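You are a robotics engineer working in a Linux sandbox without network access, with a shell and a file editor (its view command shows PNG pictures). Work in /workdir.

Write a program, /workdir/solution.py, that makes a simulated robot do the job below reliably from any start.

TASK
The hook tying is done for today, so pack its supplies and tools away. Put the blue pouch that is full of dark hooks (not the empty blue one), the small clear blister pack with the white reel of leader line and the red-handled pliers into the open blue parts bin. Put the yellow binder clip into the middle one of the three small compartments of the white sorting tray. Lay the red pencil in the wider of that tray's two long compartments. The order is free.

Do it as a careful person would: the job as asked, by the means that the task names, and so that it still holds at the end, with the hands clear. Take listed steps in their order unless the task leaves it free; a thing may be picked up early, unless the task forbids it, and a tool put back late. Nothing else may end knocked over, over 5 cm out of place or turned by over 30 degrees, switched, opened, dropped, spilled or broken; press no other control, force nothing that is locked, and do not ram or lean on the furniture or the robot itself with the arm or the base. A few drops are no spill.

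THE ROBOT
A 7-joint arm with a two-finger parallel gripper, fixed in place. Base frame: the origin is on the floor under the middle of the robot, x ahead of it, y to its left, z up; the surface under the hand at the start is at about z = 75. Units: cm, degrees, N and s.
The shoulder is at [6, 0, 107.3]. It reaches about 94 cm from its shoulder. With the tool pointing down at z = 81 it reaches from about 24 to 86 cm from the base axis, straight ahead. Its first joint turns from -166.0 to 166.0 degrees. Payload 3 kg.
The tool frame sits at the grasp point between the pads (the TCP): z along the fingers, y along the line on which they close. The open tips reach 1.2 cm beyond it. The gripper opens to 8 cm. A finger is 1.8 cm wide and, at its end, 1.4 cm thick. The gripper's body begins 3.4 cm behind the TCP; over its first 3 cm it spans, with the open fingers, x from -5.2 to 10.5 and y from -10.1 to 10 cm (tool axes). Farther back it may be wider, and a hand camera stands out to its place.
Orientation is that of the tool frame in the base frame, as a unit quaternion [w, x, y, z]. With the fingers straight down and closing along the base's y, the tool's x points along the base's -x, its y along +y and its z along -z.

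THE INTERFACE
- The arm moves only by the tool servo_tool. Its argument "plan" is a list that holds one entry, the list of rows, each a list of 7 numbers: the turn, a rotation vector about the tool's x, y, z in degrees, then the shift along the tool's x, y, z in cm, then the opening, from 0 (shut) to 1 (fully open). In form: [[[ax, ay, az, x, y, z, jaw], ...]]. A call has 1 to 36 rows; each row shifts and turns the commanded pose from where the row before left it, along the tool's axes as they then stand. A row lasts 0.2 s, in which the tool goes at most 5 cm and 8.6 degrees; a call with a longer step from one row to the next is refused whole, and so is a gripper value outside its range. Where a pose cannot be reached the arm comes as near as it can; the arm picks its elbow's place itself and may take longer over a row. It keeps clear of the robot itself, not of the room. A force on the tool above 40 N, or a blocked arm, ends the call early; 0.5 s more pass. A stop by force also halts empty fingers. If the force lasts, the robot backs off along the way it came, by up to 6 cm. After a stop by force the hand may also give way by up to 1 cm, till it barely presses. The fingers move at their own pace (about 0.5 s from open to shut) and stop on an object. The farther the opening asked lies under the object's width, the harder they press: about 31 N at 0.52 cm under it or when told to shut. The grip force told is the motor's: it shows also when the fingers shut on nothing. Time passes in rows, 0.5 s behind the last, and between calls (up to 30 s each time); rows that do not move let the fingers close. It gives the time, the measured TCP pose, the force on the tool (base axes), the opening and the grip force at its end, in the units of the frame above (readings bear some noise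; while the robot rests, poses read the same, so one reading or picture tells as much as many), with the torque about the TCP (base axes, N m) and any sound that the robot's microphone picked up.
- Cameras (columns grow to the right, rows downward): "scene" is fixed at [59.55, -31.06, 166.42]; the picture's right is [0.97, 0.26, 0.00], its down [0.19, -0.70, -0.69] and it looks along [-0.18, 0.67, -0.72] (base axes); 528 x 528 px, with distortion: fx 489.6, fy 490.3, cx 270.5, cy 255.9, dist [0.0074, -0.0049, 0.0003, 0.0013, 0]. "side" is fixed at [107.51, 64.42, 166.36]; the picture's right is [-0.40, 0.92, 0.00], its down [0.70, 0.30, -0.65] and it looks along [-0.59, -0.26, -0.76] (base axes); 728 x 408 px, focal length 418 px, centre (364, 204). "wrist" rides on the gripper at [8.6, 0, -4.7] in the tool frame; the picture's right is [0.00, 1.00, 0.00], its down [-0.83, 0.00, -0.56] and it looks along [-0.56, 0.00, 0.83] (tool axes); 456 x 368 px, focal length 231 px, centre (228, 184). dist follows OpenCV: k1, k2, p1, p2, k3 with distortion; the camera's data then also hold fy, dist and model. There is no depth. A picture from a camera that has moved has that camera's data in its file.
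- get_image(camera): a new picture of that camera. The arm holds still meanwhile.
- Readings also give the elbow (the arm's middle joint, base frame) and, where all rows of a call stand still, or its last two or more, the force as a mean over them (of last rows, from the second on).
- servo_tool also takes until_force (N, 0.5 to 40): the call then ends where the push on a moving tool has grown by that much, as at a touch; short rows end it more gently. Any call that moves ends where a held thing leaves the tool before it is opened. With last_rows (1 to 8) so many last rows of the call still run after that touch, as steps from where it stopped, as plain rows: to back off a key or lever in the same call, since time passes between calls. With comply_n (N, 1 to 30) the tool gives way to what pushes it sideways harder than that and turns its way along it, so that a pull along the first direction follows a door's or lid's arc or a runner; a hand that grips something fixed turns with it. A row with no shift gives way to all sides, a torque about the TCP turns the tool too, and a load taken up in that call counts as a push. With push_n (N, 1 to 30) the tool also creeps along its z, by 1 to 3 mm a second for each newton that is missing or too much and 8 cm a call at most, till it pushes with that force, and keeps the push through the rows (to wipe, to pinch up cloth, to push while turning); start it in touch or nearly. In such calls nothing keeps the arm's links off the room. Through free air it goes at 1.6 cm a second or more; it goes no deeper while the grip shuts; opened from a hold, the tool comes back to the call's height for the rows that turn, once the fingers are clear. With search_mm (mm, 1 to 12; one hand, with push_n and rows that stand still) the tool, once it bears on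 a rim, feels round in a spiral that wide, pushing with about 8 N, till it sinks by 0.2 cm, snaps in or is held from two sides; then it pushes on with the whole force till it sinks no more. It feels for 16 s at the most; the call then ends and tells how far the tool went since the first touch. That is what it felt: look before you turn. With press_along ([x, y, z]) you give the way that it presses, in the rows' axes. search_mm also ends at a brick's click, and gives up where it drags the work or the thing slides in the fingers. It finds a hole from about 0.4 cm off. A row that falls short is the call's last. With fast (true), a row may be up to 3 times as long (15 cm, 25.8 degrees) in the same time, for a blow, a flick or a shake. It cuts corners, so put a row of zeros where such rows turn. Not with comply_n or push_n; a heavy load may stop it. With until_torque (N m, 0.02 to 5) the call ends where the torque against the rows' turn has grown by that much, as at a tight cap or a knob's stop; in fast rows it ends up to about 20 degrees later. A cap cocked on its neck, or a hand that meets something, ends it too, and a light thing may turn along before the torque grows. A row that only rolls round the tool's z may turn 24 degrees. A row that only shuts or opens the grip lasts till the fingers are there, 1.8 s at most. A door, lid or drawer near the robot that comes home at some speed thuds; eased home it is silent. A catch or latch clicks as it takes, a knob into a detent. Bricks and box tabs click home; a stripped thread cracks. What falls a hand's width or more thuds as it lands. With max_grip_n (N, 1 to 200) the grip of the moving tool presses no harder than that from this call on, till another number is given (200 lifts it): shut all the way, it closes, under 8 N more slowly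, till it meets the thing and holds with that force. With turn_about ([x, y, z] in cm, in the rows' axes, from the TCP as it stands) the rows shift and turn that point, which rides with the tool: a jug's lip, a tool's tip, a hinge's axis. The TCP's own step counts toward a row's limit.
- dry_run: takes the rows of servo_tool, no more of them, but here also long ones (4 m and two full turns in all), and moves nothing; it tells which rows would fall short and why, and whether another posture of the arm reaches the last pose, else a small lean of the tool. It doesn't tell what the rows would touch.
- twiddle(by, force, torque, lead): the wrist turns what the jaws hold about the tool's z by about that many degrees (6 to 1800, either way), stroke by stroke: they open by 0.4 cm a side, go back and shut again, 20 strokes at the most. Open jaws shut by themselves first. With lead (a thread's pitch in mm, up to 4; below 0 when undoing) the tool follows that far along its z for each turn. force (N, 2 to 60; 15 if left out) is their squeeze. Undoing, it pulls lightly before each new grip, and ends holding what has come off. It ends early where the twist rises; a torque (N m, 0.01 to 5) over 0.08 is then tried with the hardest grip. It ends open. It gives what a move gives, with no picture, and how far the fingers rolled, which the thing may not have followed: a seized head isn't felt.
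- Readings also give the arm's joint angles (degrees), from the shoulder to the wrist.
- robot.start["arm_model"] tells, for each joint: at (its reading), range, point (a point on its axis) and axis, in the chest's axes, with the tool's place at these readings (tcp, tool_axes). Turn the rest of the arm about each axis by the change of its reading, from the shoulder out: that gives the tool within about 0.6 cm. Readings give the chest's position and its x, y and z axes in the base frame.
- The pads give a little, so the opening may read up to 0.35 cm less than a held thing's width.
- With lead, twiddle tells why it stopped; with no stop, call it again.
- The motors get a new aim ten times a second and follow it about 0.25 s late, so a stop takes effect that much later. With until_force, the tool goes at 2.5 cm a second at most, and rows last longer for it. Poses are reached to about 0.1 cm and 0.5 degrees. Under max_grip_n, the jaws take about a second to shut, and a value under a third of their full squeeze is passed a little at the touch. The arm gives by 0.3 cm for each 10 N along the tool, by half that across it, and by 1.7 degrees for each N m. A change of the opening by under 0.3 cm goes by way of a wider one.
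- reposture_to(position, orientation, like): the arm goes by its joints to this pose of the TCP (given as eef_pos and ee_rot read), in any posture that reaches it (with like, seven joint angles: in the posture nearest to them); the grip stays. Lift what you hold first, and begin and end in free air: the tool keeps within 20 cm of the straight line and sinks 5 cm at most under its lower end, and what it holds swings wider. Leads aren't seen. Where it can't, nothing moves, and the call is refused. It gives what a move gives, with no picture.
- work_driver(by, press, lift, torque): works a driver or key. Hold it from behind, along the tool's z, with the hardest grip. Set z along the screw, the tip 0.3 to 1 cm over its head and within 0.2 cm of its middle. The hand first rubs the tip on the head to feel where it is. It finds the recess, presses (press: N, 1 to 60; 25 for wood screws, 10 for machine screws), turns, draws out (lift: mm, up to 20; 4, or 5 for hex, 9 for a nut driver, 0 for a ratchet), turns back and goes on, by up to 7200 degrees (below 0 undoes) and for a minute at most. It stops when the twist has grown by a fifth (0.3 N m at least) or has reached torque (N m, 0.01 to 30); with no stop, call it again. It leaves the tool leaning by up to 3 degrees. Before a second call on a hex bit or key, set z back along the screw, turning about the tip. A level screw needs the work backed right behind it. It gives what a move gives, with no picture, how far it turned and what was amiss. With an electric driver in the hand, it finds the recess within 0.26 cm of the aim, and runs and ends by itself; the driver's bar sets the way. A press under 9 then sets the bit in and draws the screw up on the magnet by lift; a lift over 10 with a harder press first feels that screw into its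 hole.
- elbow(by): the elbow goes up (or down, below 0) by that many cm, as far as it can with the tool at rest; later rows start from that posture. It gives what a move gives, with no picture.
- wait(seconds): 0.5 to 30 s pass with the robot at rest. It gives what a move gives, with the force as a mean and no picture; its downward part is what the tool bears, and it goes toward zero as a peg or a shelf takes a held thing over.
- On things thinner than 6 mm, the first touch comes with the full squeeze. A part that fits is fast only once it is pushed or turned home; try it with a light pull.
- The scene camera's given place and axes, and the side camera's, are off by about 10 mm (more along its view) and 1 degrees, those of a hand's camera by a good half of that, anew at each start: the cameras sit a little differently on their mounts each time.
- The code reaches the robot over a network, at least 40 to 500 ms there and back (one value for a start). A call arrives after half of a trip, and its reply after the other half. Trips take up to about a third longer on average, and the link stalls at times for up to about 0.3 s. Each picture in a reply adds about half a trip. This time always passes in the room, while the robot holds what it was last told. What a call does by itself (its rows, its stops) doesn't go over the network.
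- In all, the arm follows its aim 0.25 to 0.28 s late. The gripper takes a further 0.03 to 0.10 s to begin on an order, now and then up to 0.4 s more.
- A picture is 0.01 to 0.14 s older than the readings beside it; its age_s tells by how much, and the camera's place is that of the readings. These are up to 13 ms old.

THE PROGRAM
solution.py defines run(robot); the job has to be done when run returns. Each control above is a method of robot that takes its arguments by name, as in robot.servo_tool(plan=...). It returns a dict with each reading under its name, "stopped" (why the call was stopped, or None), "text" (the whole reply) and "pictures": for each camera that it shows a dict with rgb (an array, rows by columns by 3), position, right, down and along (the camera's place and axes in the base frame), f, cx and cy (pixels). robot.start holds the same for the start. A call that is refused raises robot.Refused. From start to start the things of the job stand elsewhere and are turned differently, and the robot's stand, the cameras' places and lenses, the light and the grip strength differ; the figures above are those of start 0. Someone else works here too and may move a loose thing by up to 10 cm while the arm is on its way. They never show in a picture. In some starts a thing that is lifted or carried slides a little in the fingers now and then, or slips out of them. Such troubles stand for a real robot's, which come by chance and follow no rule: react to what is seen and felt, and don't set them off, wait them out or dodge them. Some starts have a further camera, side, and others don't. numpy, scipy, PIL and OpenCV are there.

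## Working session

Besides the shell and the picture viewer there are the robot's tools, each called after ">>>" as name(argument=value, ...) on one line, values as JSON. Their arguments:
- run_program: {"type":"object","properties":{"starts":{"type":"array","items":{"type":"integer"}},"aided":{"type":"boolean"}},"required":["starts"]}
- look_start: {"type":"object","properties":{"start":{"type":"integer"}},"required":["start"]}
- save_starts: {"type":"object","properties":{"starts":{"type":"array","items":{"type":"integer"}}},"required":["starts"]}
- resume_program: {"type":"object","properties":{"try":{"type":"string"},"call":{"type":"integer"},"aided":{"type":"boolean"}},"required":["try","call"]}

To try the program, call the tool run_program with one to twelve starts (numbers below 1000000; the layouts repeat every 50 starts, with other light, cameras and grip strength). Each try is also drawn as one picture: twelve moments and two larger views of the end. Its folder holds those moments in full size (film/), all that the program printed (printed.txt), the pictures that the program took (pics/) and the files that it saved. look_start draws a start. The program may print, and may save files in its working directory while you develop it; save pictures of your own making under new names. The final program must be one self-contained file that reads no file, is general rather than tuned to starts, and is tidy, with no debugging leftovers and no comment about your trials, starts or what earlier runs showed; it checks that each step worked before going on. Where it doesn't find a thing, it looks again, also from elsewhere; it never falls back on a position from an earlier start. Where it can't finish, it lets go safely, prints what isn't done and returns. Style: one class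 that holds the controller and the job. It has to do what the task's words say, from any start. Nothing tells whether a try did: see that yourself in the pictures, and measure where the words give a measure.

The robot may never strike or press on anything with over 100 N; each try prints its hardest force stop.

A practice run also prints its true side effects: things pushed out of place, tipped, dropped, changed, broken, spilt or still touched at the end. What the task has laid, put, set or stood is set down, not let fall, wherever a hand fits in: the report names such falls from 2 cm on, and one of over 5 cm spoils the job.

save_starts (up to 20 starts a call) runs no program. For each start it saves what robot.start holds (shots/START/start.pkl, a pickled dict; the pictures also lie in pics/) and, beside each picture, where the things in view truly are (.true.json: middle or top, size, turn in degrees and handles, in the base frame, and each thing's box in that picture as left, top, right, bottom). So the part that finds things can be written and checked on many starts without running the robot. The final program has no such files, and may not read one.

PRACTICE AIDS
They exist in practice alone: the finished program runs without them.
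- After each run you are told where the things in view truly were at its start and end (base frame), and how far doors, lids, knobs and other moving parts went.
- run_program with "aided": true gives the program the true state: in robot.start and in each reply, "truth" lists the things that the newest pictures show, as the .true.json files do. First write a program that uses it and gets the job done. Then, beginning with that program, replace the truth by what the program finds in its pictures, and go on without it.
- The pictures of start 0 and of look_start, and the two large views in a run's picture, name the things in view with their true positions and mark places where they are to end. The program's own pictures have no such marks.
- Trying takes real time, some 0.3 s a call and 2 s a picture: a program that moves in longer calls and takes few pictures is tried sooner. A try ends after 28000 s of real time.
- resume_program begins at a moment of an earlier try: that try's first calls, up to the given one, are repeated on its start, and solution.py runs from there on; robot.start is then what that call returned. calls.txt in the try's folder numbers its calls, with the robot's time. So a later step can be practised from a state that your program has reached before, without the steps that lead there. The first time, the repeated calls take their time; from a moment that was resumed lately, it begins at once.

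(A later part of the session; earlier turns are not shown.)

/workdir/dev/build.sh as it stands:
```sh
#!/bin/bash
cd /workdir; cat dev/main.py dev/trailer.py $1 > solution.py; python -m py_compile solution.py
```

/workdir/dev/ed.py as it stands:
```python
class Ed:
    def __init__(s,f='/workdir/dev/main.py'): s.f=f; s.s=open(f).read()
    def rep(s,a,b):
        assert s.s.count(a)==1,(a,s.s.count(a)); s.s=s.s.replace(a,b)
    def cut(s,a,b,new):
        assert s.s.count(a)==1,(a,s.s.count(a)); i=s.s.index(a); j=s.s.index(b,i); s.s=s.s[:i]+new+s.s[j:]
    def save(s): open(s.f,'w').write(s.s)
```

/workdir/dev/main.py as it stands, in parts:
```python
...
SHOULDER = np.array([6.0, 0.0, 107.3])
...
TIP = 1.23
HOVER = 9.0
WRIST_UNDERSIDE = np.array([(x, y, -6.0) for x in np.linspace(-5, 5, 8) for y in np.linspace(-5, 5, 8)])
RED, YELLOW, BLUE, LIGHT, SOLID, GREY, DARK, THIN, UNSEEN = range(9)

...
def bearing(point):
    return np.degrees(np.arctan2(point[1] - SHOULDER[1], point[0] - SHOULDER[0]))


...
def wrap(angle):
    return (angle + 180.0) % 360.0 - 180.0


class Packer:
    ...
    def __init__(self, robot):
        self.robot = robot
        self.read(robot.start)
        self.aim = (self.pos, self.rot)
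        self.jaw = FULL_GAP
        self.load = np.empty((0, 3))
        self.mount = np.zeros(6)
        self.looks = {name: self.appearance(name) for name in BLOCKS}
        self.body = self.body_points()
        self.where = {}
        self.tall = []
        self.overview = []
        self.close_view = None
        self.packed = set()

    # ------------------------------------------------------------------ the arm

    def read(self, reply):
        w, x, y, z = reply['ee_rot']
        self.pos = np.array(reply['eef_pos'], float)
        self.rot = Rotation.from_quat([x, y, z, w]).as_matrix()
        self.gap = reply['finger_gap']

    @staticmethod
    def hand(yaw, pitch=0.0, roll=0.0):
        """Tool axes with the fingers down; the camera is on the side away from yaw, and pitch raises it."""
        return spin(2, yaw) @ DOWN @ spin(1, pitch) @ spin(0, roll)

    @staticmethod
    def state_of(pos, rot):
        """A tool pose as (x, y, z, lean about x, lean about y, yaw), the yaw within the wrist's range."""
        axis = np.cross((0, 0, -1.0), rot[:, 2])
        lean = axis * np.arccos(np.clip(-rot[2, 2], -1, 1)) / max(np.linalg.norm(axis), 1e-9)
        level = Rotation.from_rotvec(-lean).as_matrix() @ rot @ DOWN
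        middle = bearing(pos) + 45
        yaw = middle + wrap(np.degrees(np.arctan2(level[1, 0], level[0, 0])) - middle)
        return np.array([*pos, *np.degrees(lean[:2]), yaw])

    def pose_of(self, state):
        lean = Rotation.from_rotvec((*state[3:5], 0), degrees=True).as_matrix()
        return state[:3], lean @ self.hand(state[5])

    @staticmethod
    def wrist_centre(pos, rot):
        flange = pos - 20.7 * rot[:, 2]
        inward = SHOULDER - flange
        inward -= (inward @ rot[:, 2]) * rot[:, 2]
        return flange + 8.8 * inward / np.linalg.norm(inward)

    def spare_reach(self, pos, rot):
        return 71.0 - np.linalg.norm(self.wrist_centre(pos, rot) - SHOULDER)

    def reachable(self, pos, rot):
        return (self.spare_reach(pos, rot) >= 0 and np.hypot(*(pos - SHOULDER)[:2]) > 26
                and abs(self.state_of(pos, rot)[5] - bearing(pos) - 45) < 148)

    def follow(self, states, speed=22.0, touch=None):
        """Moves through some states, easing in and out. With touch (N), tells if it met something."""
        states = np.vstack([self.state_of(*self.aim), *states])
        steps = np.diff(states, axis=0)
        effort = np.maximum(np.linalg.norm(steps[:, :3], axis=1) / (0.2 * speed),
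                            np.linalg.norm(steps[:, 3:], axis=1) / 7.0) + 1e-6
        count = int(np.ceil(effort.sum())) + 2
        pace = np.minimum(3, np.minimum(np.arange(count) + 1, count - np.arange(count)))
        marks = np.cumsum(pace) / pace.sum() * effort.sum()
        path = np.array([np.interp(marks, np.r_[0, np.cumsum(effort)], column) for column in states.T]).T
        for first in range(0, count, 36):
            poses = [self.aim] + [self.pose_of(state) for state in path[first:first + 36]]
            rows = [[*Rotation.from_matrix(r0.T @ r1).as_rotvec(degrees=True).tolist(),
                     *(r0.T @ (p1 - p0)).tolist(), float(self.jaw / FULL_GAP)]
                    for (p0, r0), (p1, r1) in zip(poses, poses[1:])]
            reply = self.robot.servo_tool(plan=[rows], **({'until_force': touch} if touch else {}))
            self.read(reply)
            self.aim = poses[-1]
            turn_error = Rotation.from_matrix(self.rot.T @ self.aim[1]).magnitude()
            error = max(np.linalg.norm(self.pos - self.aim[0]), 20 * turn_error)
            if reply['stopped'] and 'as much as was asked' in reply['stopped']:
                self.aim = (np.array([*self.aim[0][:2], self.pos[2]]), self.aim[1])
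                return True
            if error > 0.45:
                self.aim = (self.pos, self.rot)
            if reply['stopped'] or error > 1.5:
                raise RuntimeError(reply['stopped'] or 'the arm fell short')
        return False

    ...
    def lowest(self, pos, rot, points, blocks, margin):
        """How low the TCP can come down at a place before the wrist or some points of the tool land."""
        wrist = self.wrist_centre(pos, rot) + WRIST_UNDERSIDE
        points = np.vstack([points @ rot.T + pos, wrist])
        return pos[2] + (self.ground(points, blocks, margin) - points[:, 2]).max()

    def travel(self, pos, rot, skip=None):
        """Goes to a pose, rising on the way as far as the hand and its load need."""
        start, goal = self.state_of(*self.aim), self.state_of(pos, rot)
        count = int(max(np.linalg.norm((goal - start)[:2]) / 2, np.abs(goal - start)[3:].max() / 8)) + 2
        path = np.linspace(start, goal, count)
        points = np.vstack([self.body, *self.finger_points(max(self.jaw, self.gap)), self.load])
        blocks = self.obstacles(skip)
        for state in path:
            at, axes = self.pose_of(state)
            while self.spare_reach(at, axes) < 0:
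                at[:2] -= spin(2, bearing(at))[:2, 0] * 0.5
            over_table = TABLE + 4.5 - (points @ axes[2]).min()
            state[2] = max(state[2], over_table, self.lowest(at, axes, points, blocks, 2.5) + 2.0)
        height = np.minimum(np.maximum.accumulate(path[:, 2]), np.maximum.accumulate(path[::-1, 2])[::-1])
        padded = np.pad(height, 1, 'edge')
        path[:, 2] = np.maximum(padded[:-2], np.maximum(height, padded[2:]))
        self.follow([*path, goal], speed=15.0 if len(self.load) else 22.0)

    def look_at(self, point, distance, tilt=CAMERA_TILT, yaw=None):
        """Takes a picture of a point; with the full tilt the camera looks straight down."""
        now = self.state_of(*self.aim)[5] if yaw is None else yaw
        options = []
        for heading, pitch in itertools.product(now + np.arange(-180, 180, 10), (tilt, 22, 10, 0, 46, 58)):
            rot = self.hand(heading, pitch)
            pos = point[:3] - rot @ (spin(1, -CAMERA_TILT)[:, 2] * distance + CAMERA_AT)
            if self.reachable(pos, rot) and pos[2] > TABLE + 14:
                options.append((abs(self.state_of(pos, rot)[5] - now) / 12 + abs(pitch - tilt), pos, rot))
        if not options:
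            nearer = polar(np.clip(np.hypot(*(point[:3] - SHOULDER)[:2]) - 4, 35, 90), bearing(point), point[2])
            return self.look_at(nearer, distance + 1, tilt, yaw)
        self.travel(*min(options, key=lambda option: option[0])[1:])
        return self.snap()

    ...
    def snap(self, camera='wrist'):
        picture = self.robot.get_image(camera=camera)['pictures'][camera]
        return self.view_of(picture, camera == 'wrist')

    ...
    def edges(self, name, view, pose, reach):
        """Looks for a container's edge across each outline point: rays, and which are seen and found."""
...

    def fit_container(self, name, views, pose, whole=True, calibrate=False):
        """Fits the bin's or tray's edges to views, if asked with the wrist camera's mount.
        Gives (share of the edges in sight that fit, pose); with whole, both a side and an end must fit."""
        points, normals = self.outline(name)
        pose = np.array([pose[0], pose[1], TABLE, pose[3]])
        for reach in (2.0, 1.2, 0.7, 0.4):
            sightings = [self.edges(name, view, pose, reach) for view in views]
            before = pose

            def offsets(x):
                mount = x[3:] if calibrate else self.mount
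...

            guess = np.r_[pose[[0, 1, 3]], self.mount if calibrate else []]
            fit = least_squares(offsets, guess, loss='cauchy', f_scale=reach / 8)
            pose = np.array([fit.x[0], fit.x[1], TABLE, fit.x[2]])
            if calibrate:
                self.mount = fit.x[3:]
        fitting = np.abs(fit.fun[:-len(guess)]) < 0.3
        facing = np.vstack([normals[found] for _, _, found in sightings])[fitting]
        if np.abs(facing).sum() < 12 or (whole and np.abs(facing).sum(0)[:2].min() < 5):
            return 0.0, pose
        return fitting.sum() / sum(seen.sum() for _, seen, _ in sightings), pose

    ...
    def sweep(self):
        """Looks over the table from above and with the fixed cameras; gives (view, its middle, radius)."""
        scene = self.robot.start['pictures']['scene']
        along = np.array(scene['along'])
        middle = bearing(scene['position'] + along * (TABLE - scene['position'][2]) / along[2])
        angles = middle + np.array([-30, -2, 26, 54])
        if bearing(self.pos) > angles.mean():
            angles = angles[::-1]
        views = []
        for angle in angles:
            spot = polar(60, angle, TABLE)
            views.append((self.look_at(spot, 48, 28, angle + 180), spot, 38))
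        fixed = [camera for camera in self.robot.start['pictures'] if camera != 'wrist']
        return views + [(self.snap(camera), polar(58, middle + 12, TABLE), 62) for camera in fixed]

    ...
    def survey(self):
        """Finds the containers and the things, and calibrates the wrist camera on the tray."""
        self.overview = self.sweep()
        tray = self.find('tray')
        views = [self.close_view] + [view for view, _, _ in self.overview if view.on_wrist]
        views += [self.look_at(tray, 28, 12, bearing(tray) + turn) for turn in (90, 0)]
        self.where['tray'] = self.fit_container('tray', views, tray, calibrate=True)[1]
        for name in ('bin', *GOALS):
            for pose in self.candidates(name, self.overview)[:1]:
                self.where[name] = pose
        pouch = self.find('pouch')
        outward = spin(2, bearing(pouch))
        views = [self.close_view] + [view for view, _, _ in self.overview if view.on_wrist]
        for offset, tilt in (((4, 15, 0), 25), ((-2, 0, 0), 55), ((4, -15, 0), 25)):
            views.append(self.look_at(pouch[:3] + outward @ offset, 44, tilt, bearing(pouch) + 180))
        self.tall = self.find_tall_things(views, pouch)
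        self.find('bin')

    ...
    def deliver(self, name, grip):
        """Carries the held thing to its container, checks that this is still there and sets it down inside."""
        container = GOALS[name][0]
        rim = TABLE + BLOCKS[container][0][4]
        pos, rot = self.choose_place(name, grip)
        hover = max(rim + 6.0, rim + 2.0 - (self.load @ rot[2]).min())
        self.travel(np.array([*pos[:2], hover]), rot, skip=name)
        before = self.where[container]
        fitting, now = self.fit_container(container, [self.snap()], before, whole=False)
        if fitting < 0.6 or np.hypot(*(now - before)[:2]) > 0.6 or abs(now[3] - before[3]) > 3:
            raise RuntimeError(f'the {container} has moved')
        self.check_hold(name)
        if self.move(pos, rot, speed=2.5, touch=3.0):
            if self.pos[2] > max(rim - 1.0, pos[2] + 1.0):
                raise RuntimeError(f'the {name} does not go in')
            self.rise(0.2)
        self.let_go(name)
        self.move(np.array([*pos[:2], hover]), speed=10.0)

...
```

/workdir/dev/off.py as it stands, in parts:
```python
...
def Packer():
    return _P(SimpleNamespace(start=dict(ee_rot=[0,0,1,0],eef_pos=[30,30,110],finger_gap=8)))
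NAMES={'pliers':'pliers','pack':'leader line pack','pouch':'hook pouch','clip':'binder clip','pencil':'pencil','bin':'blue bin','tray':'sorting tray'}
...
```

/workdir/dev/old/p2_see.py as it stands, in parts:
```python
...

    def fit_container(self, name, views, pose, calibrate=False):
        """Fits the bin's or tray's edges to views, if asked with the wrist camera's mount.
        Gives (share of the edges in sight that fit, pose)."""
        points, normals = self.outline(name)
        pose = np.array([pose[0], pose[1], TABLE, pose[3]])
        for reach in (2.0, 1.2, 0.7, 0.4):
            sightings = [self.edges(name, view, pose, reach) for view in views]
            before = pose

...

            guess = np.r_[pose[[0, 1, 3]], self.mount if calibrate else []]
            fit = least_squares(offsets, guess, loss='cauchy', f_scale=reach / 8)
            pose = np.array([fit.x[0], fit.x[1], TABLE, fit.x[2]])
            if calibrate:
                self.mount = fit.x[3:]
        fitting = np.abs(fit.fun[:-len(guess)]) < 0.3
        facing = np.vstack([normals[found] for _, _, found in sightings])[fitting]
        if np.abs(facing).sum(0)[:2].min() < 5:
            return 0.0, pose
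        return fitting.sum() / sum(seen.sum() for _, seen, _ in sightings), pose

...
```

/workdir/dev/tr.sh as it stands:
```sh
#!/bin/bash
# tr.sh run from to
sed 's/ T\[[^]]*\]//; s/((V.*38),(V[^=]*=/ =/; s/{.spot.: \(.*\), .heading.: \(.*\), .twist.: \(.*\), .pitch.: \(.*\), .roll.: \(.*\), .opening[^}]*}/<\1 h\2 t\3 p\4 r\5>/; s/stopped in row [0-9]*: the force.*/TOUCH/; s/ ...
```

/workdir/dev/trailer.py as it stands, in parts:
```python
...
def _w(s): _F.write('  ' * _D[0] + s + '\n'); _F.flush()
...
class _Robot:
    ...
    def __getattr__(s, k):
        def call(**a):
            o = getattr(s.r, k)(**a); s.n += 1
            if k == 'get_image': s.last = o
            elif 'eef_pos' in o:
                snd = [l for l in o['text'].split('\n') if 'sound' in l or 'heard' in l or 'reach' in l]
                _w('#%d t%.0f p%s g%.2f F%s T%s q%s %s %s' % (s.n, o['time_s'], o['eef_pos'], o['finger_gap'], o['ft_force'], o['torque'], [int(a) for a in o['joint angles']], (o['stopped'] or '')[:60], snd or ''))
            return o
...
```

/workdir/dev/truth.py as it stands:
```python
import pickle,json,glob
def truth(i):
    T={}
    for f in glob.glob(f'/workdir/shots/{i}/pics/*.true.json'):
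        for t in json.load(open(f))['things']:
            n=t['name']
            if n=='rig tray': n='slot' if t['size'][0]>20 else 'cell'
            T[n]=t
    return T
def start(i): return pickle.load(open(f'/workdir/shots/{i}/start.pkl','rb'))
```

View /workdir/dev/a.png

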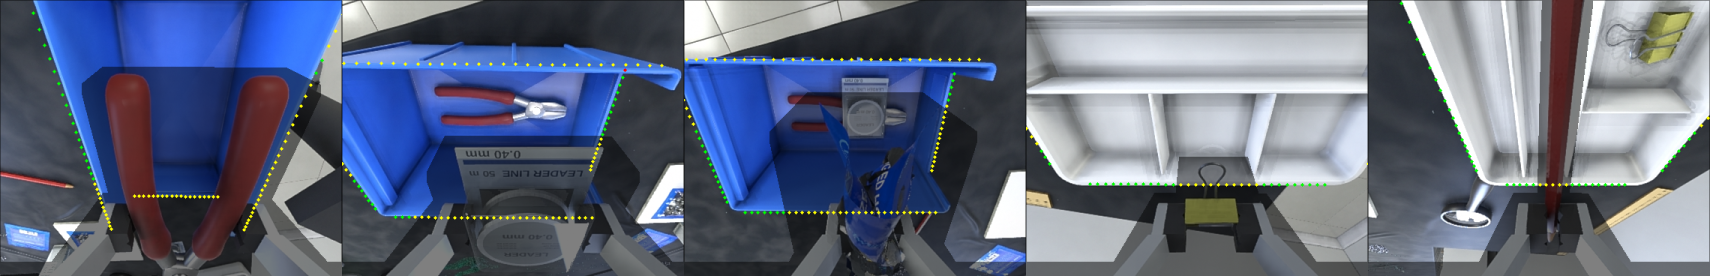

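```bash
cd /workdir/dev; python - <<'E'
from ed import Ed
e=Ed()
e.rep("""        if np.abs(facing).sum() < 12 or (whole and np.abs(facing).sum(0)[:2].min() < 5):
""","""        if np.abs(facing).sum(0)[:2].min() < 5:
""")
e.rep("pose, whole=True, calibrate=False):","pose, calibrate=False):")
e.rep("; with whole, both a side and an end must fit.",".")
e.cut("        before = self.where[container]\n","            raise RuntimeError(f'the {container} has moved')","""        _, seen, found = self.edges(container, self.snap(), self.where[container], 0.5)
        if found.sum() < 0.7 * seen.sum():
""")
e.rep("""        self.gap = reply['finger_gap']
""","""        self.gap = reply['finger_gap']
        self.joints = reply['joint angles']
""")
e.cut("    @staticmethod\n    def wrist_centre","    def follow","""    @staticmethod
    def posture(pos, rot):
        \"\"\"How the arm stands, elbow up, for a tool pose: the wrist's centre, its distance from the
        shoulder, the upper arm's lean and the angles of the last two joints.\"\"\"
        down = rot[:, 2]
        flange = pos - 20.7 * down
        forearm = flange - SHOULDER
        for _ in range(3):
            back = (forearm @ down) * down - forearm
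            back /= max(np.linalg.norm(back), 1e-6)
            wrist = flange + 8.8 * back
            out = wrist - SHOULDER
            span, level = np.linalg.norm(out), np.hypot(out[0], out[1])
            slope = np.arctan2(out[2], level)
            upper = slope + np.arccos(np.clip((span ** 2 - 477.8) / (65.32 * span), -1, 1))
            lower = slope - np.arccos(np.clip((span ** 2 + 477.8) / (78.6 * span), -1, 1)) - 0.21
            forearm = np.array([*(out[:2] * np.cos(lower) / level), np.sin(lower)])
        bend = np.degrees(np.arccos(np.clip(forearm @ down, -1, 1))) * np.sign(back @ (SHOULDER - flange))
        return SimpleNamespace(wrist=wrist, span=span, lean=75.4 - np.degrees(upper), bend=bend,
                               roll=-np.degrees(np.arctan2(back @ rot[:, 1], back @ rot[:, 0])))

    def spare_reach(self, pos, rot):
        return REACH - self.posture(pos, rot).span

    def reachable(self, pos, rot):
        arm = self.posture(pos, rot)
        turn = bearing(pos) - self.state_of(pos, rot)[5]
        return (26 < arm.span <= REACH and arm.bend > 12 and -195 < turn < 105
                and -195 < turn + wrap(arm.roll - turn) < 105)

""")
e.rep("wrist = self.wrist_centre(pos, rot) + WRIST_UNDERSIDE","wrist = self.posture(pos, rot).wrist + WRIST_UNDERSIDE")
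e.rep("HOVER = 9.0\n","HOVER = 9.0\nREACH = 71.0\n")
e.rep("""        self.follow([*path, goal], speed=15.0 if len(self.load) else 22.0)
""","""        self.follow([*path, goal], speed=15.0 if len(self.load) else 22.0)
        if abs(self.joints[2]) > 25:
            self.read(self.robot.elbow(by=20))
""")
e.rep("""                options.append((abs(self.state_of(pos, rot)[5] - now) / 12 + abs(pitch - tilt), pos, rot))
""","""                arm = self.posture(pos, rot)
                cramp = max(0, 15 - arm.lean) + max(0, 35 - arm.bend) / 2
                options.append((abs(self.state_of(pos, rot)[5] - now) / 12 + abs(pitch - tilt) + cramp, pos, rot))
""")
e.rep("(tilt, 22, 10, 0, 46, 58)","{tilt, 22, 10, 0}")
e.rep("np.array([-30, -2, 26, 54])","np.array([-24, 4, 32, 60])")
e.rep("self.look_at(spot, 48, 28, angle + 180)","self.look_at(spot, 48, 28, angle + 90)")
e.cut("        for offset, tilt in (((4, 15, 0)","        self.tall =","""        for offset, tilt, turn in (((4, 15, 0), 25, 180), ((4, -15, 0), 25, 180), ((4, 0, 0), 0, 0)):
            views.append(self.look_at(pouch[:3] + outward @ offset, 42, tilt, bearing(pouch) + turn))
""")
e.rep("for turn in (90, 0)]","for turn in (170, -10)]")
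e.save()
e=Ed('trailer.py')
e.rep("_w('#%d t%.0f","_w(('' if k == 'servo_tool' else k + ' ') + '#%d t%.0f")
e.save()
e=Ed('off.py'); e.rep("finger_gap=8)","finger_gap=8,**{'joint angles':[0]*7})"); e.save()
E
cat > t2.py <<'E'
from off import *
from truth import start
from scipy.spatial.transform import Rotation
P=Packer()
for i in range(5):
    s=start(i); P.read(s); a=P.posture(P.pos,P.rot); print(s['joint angles'],round(a.lean),round(a.bend),round(a.roll))
E
python t2.py; ./build.sh
```

```text
[69.3, -10.0, 15.3, 116.6, 2.7, 73.0, 83.6] -10 73 86
[78.6, -34.4, 1.7, 148.0, 1.0, 66.4, 79.6] -34 66 81
[17.3, -29.1, 2.3, 138.7, 1.2, 70.4, 18.9] -29 71 20
[71.3, -4.7, 22.0, 111.8, 1.8, 72.6, 92.7] -4 73 94
[35.7, -30.0, 3.1, 130.9, 1.5, 79.1, 38.1] -30 79 40
```

>>> run_program(starts=[4,0], aided=true)

```text
start 4: the program ran to its end; ended at 572 s after 276 calls; force stops 0; side effects: none; picture: runs/012_start4/film.png
truly, at the start (base frame, cm): hook pouch middle [57.5, 53.2, 76.0]; blue bin top [84.1, 9.0, 75.4], turned 9.0 degrees; leader line pack middle [42.4, 42.7, 76.0], turned -82.0 degrees; binder clip middle [34.0, 26.1, 75.4], turned 135.0 degrees; rig tray top [17.6, 60.5, 75.4], turned 127.0 degrees; pliers middle [54.1, 15.9, 75.8], turned -19.0 degrees; pencil middle [62.4, 37.4, 75.5], turned 57.0 degrees; rig tray top [12.9, 56.9, 75.4], turned 127.0 degrees; clip jaw middle [34.7, 25.4, 75.9], turned to -0.0 degrees (shut 0.0, open 24.0)
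truly, at the end (base frame, cm): hook pouch middle [83.3, 9.6, 77.8]; blue bin top [84.1, 9.0, 75.4], turned 9.0 degrees; leader line pack middle [83.3, 6.4, 76.4], turned 99.0 degrees; binder clip middle [17.9, 60.8, 75.8], turned 124.0 degrees; rig tray top [17.6, 60.5, 75.4], turned 127.0 degrees; pliers middle [56.1, 9.0, 75.8], turned 23.0 degrees; pencil middle [13.2, 56.8, 75.8], turned 128.0 degrees; rig tray top [12.9, 56.9, 75.4], turned 127.0 degrees; sorting tray middle [14.6, 58.2, 76.7], turned 127.0 degrees; clip jaw middle [18.4, 60.0, 76.3], turned to -0.0 degrees (shut 0.0, open 24.0); spool of braid middle [26.8, 83.4, 76.1], turned -53.0 degrees; magnifying glass middle [36.7, 72.1, 75.9], turned 35.0 degrees
truly, parts that move: clip jaw turns from 0 (shut) to 24 (open) degrees: -0 at the start, -0 to -0 on the way, -0 at the end
pliers: the pliers has moved
pliers: the pliers was not found
pliers: the pliers was not found
pliers: the pliers was not found
Not put away: pliers

start 0: the program ran to its end; ended at 325 s after 150 calls; force stops 0; side effects: none; picture: runs/012_start0/film.png
truly, at the start (base frame, cm): hook pouch middle [57.5, 60.3, 76.0]; blue bin top [63.8, 23.5, 75.4], turned -102.0 degrees; leader line pack middle [33.5, 56.2, 76.0], turned 123.0 degrees; binder clip middle [48.9, 44.8, 75.4], turned -18.0 degrees; rig tray top [13.8, 64.0, 75.4], turned 119.0 degrees; pliers middle [41.5, 37.8, 75.8], turned -79.0 degrees; pencil middle [81.4, 34.5, 75.4], turned 126.0 degrees; rig tray top [8.6, 61.2, 75.4], turned 119.0 degrees; sorting tray middle [10.4, 62.2, 76.7], turned 119.0 degrees
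truly, at the end (base frame, cm): hook pouch middle [65.0, 23.1, 78.8]; blue bin top [63.8, 23.5, 75.4], turned -102.0 degrees; leader line pack middle [61.3, 23.2, 77.8], turned -12.0 degrees; binder clip middle [14.1, 63.9, 75.8], turned 119.0 degrees; rig tray top [13.8, 64.0, 75.4], turned 119.0 degrees; pliers middle [63.6, 24.6, 76.2], turned 168.0 degrees; pencil middle [8.5, 60.9, 75.8], turned 119.0 degrees; rig tray top [8.6, 61.2, 75.4], turned 119.0 degrees; sorting tray middle [10.4, 62.2, 76.7], turned 119.0 degrees; clip jaw middle [14.6, 63.0, 76.3], turned to -0.0 degrees (shut 0.0, open 24.0); spool of braid middle [26.8, 90.5, 76.1], turned -53.0 degrees; magnifying glass middle [36.7, 79.2, 75.9], turned 35.0 degrees
truly, parts that move: clip jaw turns from 0 (shut) to 24 (open) degrees: -0 at the start, -0 to -0 on the way, -0 at the end
pouch: the pouch is not held properly
pencil: the pencil is not held properly
Everything is put away.
```

```bash
cd /workdir; n=$(dev/tr.sh 012_start4 | grep -n "> pick(pliers" | head -1| cut -d: -f1); dev/tr.sh 012_start4 $n $((n+42)) | sed 's/ F\[[^]]*\]//' | grep -v "fit_cont" | cut -c1-140; dev/tr.sh 012_start0 | grep -B3 -A4 "not held" | grep -v "refine" | sed 's/ q\[[^]]*\]//' | cut -c1-120; dev/tr.sh 012_start0 | grep -B1 "elbow" | sed 's/ F\[[^]]*\]//' | head -12
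```

```text
> pick(pliers,<(-1.5, 0) h0 t0 p0 r0>)
 #35 t81 p[53.14, 17.1, 85.29] g8.02 q[50, 16, -29, 136, 17, 29, 26] 
 elbow #36 t82 p[53.15, 17.08, 85.3] g8.02 q[50, 16, -29, 136, 17, 29, 25] ['out of reach, approached as far as the arm can: row 1']
 refine(pliers,(V16),[ 54.46 16.63 75. 341.57]) = (0.92,[ 54.62 16.59 75. 341.94])
 refine(pliers,(V15,V16),[ 54.46 16.63 75. 341.57]) = (0.92,[ 54.47 16.61 75.18 341.52])
 #38 t84 p[53.08, 17.13, 79.5] g8.02 q[45, 25, -22, 135, 25, 23, 20] 
 refine(pliers,(V17),[ 54.47 16.61 75.18 341.52]) = (0.37,[ 56.11 14.97 75.18 345.41])
! pick RuntimeError('the pliers has moved')
> recover(pliers)
 #40 t87 p[53.17, 17.15, 85.38] g8.02 q[50, 16, -28, 136, 16, 29, 26] 
> find(bin)
 #41 t90 p[83.68, 4.84, 102.33] g8.02 q[11, 49, -27, 59, 55, 80, 78] 
 elbow #42 t92 p[83.69, 4.8, 102.32] g8.02 q[7, 47, -20, 59, 50, 78, 79] ['out of reach, approached as far as the arm can: row 1']
 match(bin,V18,[84.12 9. 75. 9.19],14) = (0.98,[84.09 9.06 75. 9.28])
find = [84.09 9.06 75. 9.28]
> find(pliers)
 #44 t94 p[56.68, 12.7, 92.27] g8.02 q[20, 16, -15, 120, 37, 66, 40] 
 refine(pliers,(V19),[ 49.72 6.61 75. 210. ]) = (0.50,[ 49.54 6.47 75. 209.4 ])
 refine(pliers,(V19),[ 56.22 11.86 75. 357. ]) = (0.49,[ 55.52 11.88 75. 357.39])
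 match(pliers,V19,[ 54.47 16.61 75.18 341.52],14) = (0.50,[ 49.54 6.47 75. 209.4 ])
 #46 t97 p[48.4, 8.47, 95.68] g8.02 q[23, -6, -16, 143, 15, 49, 54] 
 refine(pliers,(V20),[ 50.79 3.47 75. 203. ]) = (0.52,[ 50.87 3.62 75. 201.17])
 refine(pliers,(V20),[ 55.54 11.72 75. 357. ]) = (0.49,[ 55.53 11.76 75. 356.74])
 match(pliers,V20,[ 49.54 6.47 75. 209.4 ],14) = (0.52,[ 50.87 3.62 75. 201.17])
 #48 t101 p[53.88, 8.19, 92.33] g8.02 q[21, 20, -10, 112, -2, 81, -9] 
 refine(pliers,(V21),[ 51.04 3.47 75. 203. ]) = (0.52,[ 50.91 3.49 75. 202.32])
 refine(pliers,(V21),[ 55.54 11.72 75. 357. ]) = (0.49,[ 55.51 11.74 75. 356.6 ])
 match(pliers,V21,[ 49.54 6.47 75. 209.4 ],14) = (0.52,[ 50.91 3.49 75. 202.32])
 #50 t106 p[50.18, 4.24, 95.73] g8.02 q[18, -7, -9, 145, -23, 43, -74] 
 refine(pliers,(V22),[ 51.04 3.47 75. 203. ]) = (0.51,[ 51.13 3.57 75. 202.8 ])
 refine(pliers,(V22),[ 55.54 11.72 75. 357. ]) = (0.46,[ 55.52 11.64 75. 356.7 ])
 match(pliers,V22,[ 49.54 6.47 75. 209.4 ],14) = (0.51,[ 51.13 3.57 75. 202.8 ])
 candidates(pliers, = ([ 54.46 16.72 75. 343. ],[ 46.21 19.47 75. 161. ])
 #52 t113 p[53.68, 21.26, 92.26] g8.02 q[29, 14, 3, 122, -37, 62, -45] 
 refine(pliers,(V23),[ 50.96 3.47 75. 203. ]) = (0.53,[ 50.96 3.65 75. 201.82])
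 refine(pliers,(V23),[ 55.46 11.97 75. 357. ]) = (0.49,[ 55.53 11.83 75. 356.35])
 match(pliers,V23,[ 54.46 16.72 75. 343. ],14) = (0.53,[ 50.96 3.65 75. 201.82])
 #54 t116 p[51.46, 1.39, 95.66] g8.02 q[14, -5, -8, 144, -23, 42, -78] 
 refine(pliers,(V24),[ 50.96 3.4 75. 203. ]) = (0.51,[ 51.03 3.5 75. 202.55])
 refine(pliers,(V24),[ 55.46 11.65 75. 357. ]) = (0.44,[ 55.49 11.6 75. 356.57])
 match(pliers,V24,[ 50.96 3.65 75. 201.82],14) = (0.51,[ 51.03 3.5 75. 202.55])
 #74 t168 p[57.95, 60.25, 77.77] g8.00 F[1.1, -0.4, -0.3] 
 #75 t170 p[57.99, 60.27, 77.6] g8.00 F[-0.5, -0.4, 0.6] TOUCH
 #76 t172 p[57.96, 60.26, 77.65] g0.00 F[0.3, -0.6, 1.7] 
! pick RuntimeError('the pouch is not held properly')
> recover(pouch)
 #77 t173 p[58.0, 60.26, 77.8] g3.98 F[0.1, 0.1, 2.7] 
 #78 t175 p[57.98, 60.32, 83.6] g3.98 F[0.4, -0.3, -0.8] 
> find(bin)
--
 #124 t274 p[77.34, 39.94, 76.77] g3.21 F[0.4, -0.4, -0.9] TOUCH
 #125 t275 p[77.29, 39.88, 76.87] g3.21 F[0.4, -0.5, 0.4] 
 #126 t276 p[77.33, 39.96, 77.11] g0.00 F[-1.2, -0.2, 4.8] 
! pick RuntimeError('the pencil is not held properly')
> recover(pencil)
 #127 t278 p[77.33, 39.96, 77.12] g1.17 F[-0.3, 0.0, 0.5] 
 #128 t280 p[77.26, 39.94, 82.89] g1.17 F[0.5, -0.9, -0.2] 
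> find(tray)
 #1 t7 p[-24.21, 52.15, 114.43] g7.98 q[98, 19, 36, 86, -33, 95, -53] 
 elbow #2 t8 p[-24.17, 52.15, 114.46] g7.98 q[97, 18, 36, 86, -33, 95, -53] ['out of reach, approached as far as the arm can: row 1']
 #4 t11 p[3.98, 60.07, 114.62] g7.98 q[78, 16, 25, 87, -30, 93, -55] 
 elbow #5 t12 p[3.97, 60.06, 114.59] g7.98 q[78, 16, 25, 87, -30, 93, -55] ['out of reach, approached as far as the arm can: row 1']
--
 #15 t29 p[11.52, 65.71, 94.57] g7.98 q[45, 29, 43, 109, -33, 40, -148] 
 elbow #16 t31 p[11.47, 65.73, 94.47] g7.98 q[70, 23, 15, 110, -13, 35, -161] ['out of reach, approached as far as the arm can: row 1']
--
 #41 t98 p[65.09, 23.48, 93.43] g5.23 q[46, 26, -27, 106, 15, 50, 23] 
 elbow #42 t100 p[65.05, 23.49, 93.4] g5.23 q[32, 24, -11, 106, 6, 49, 28] ['out of reach, approached as far as the arm can: row 1']
--
 #51 t123 p[33.67, 56.32, 85.15] g7.99 q[35, 35, 30, 109, -25, 42, -133] 
```

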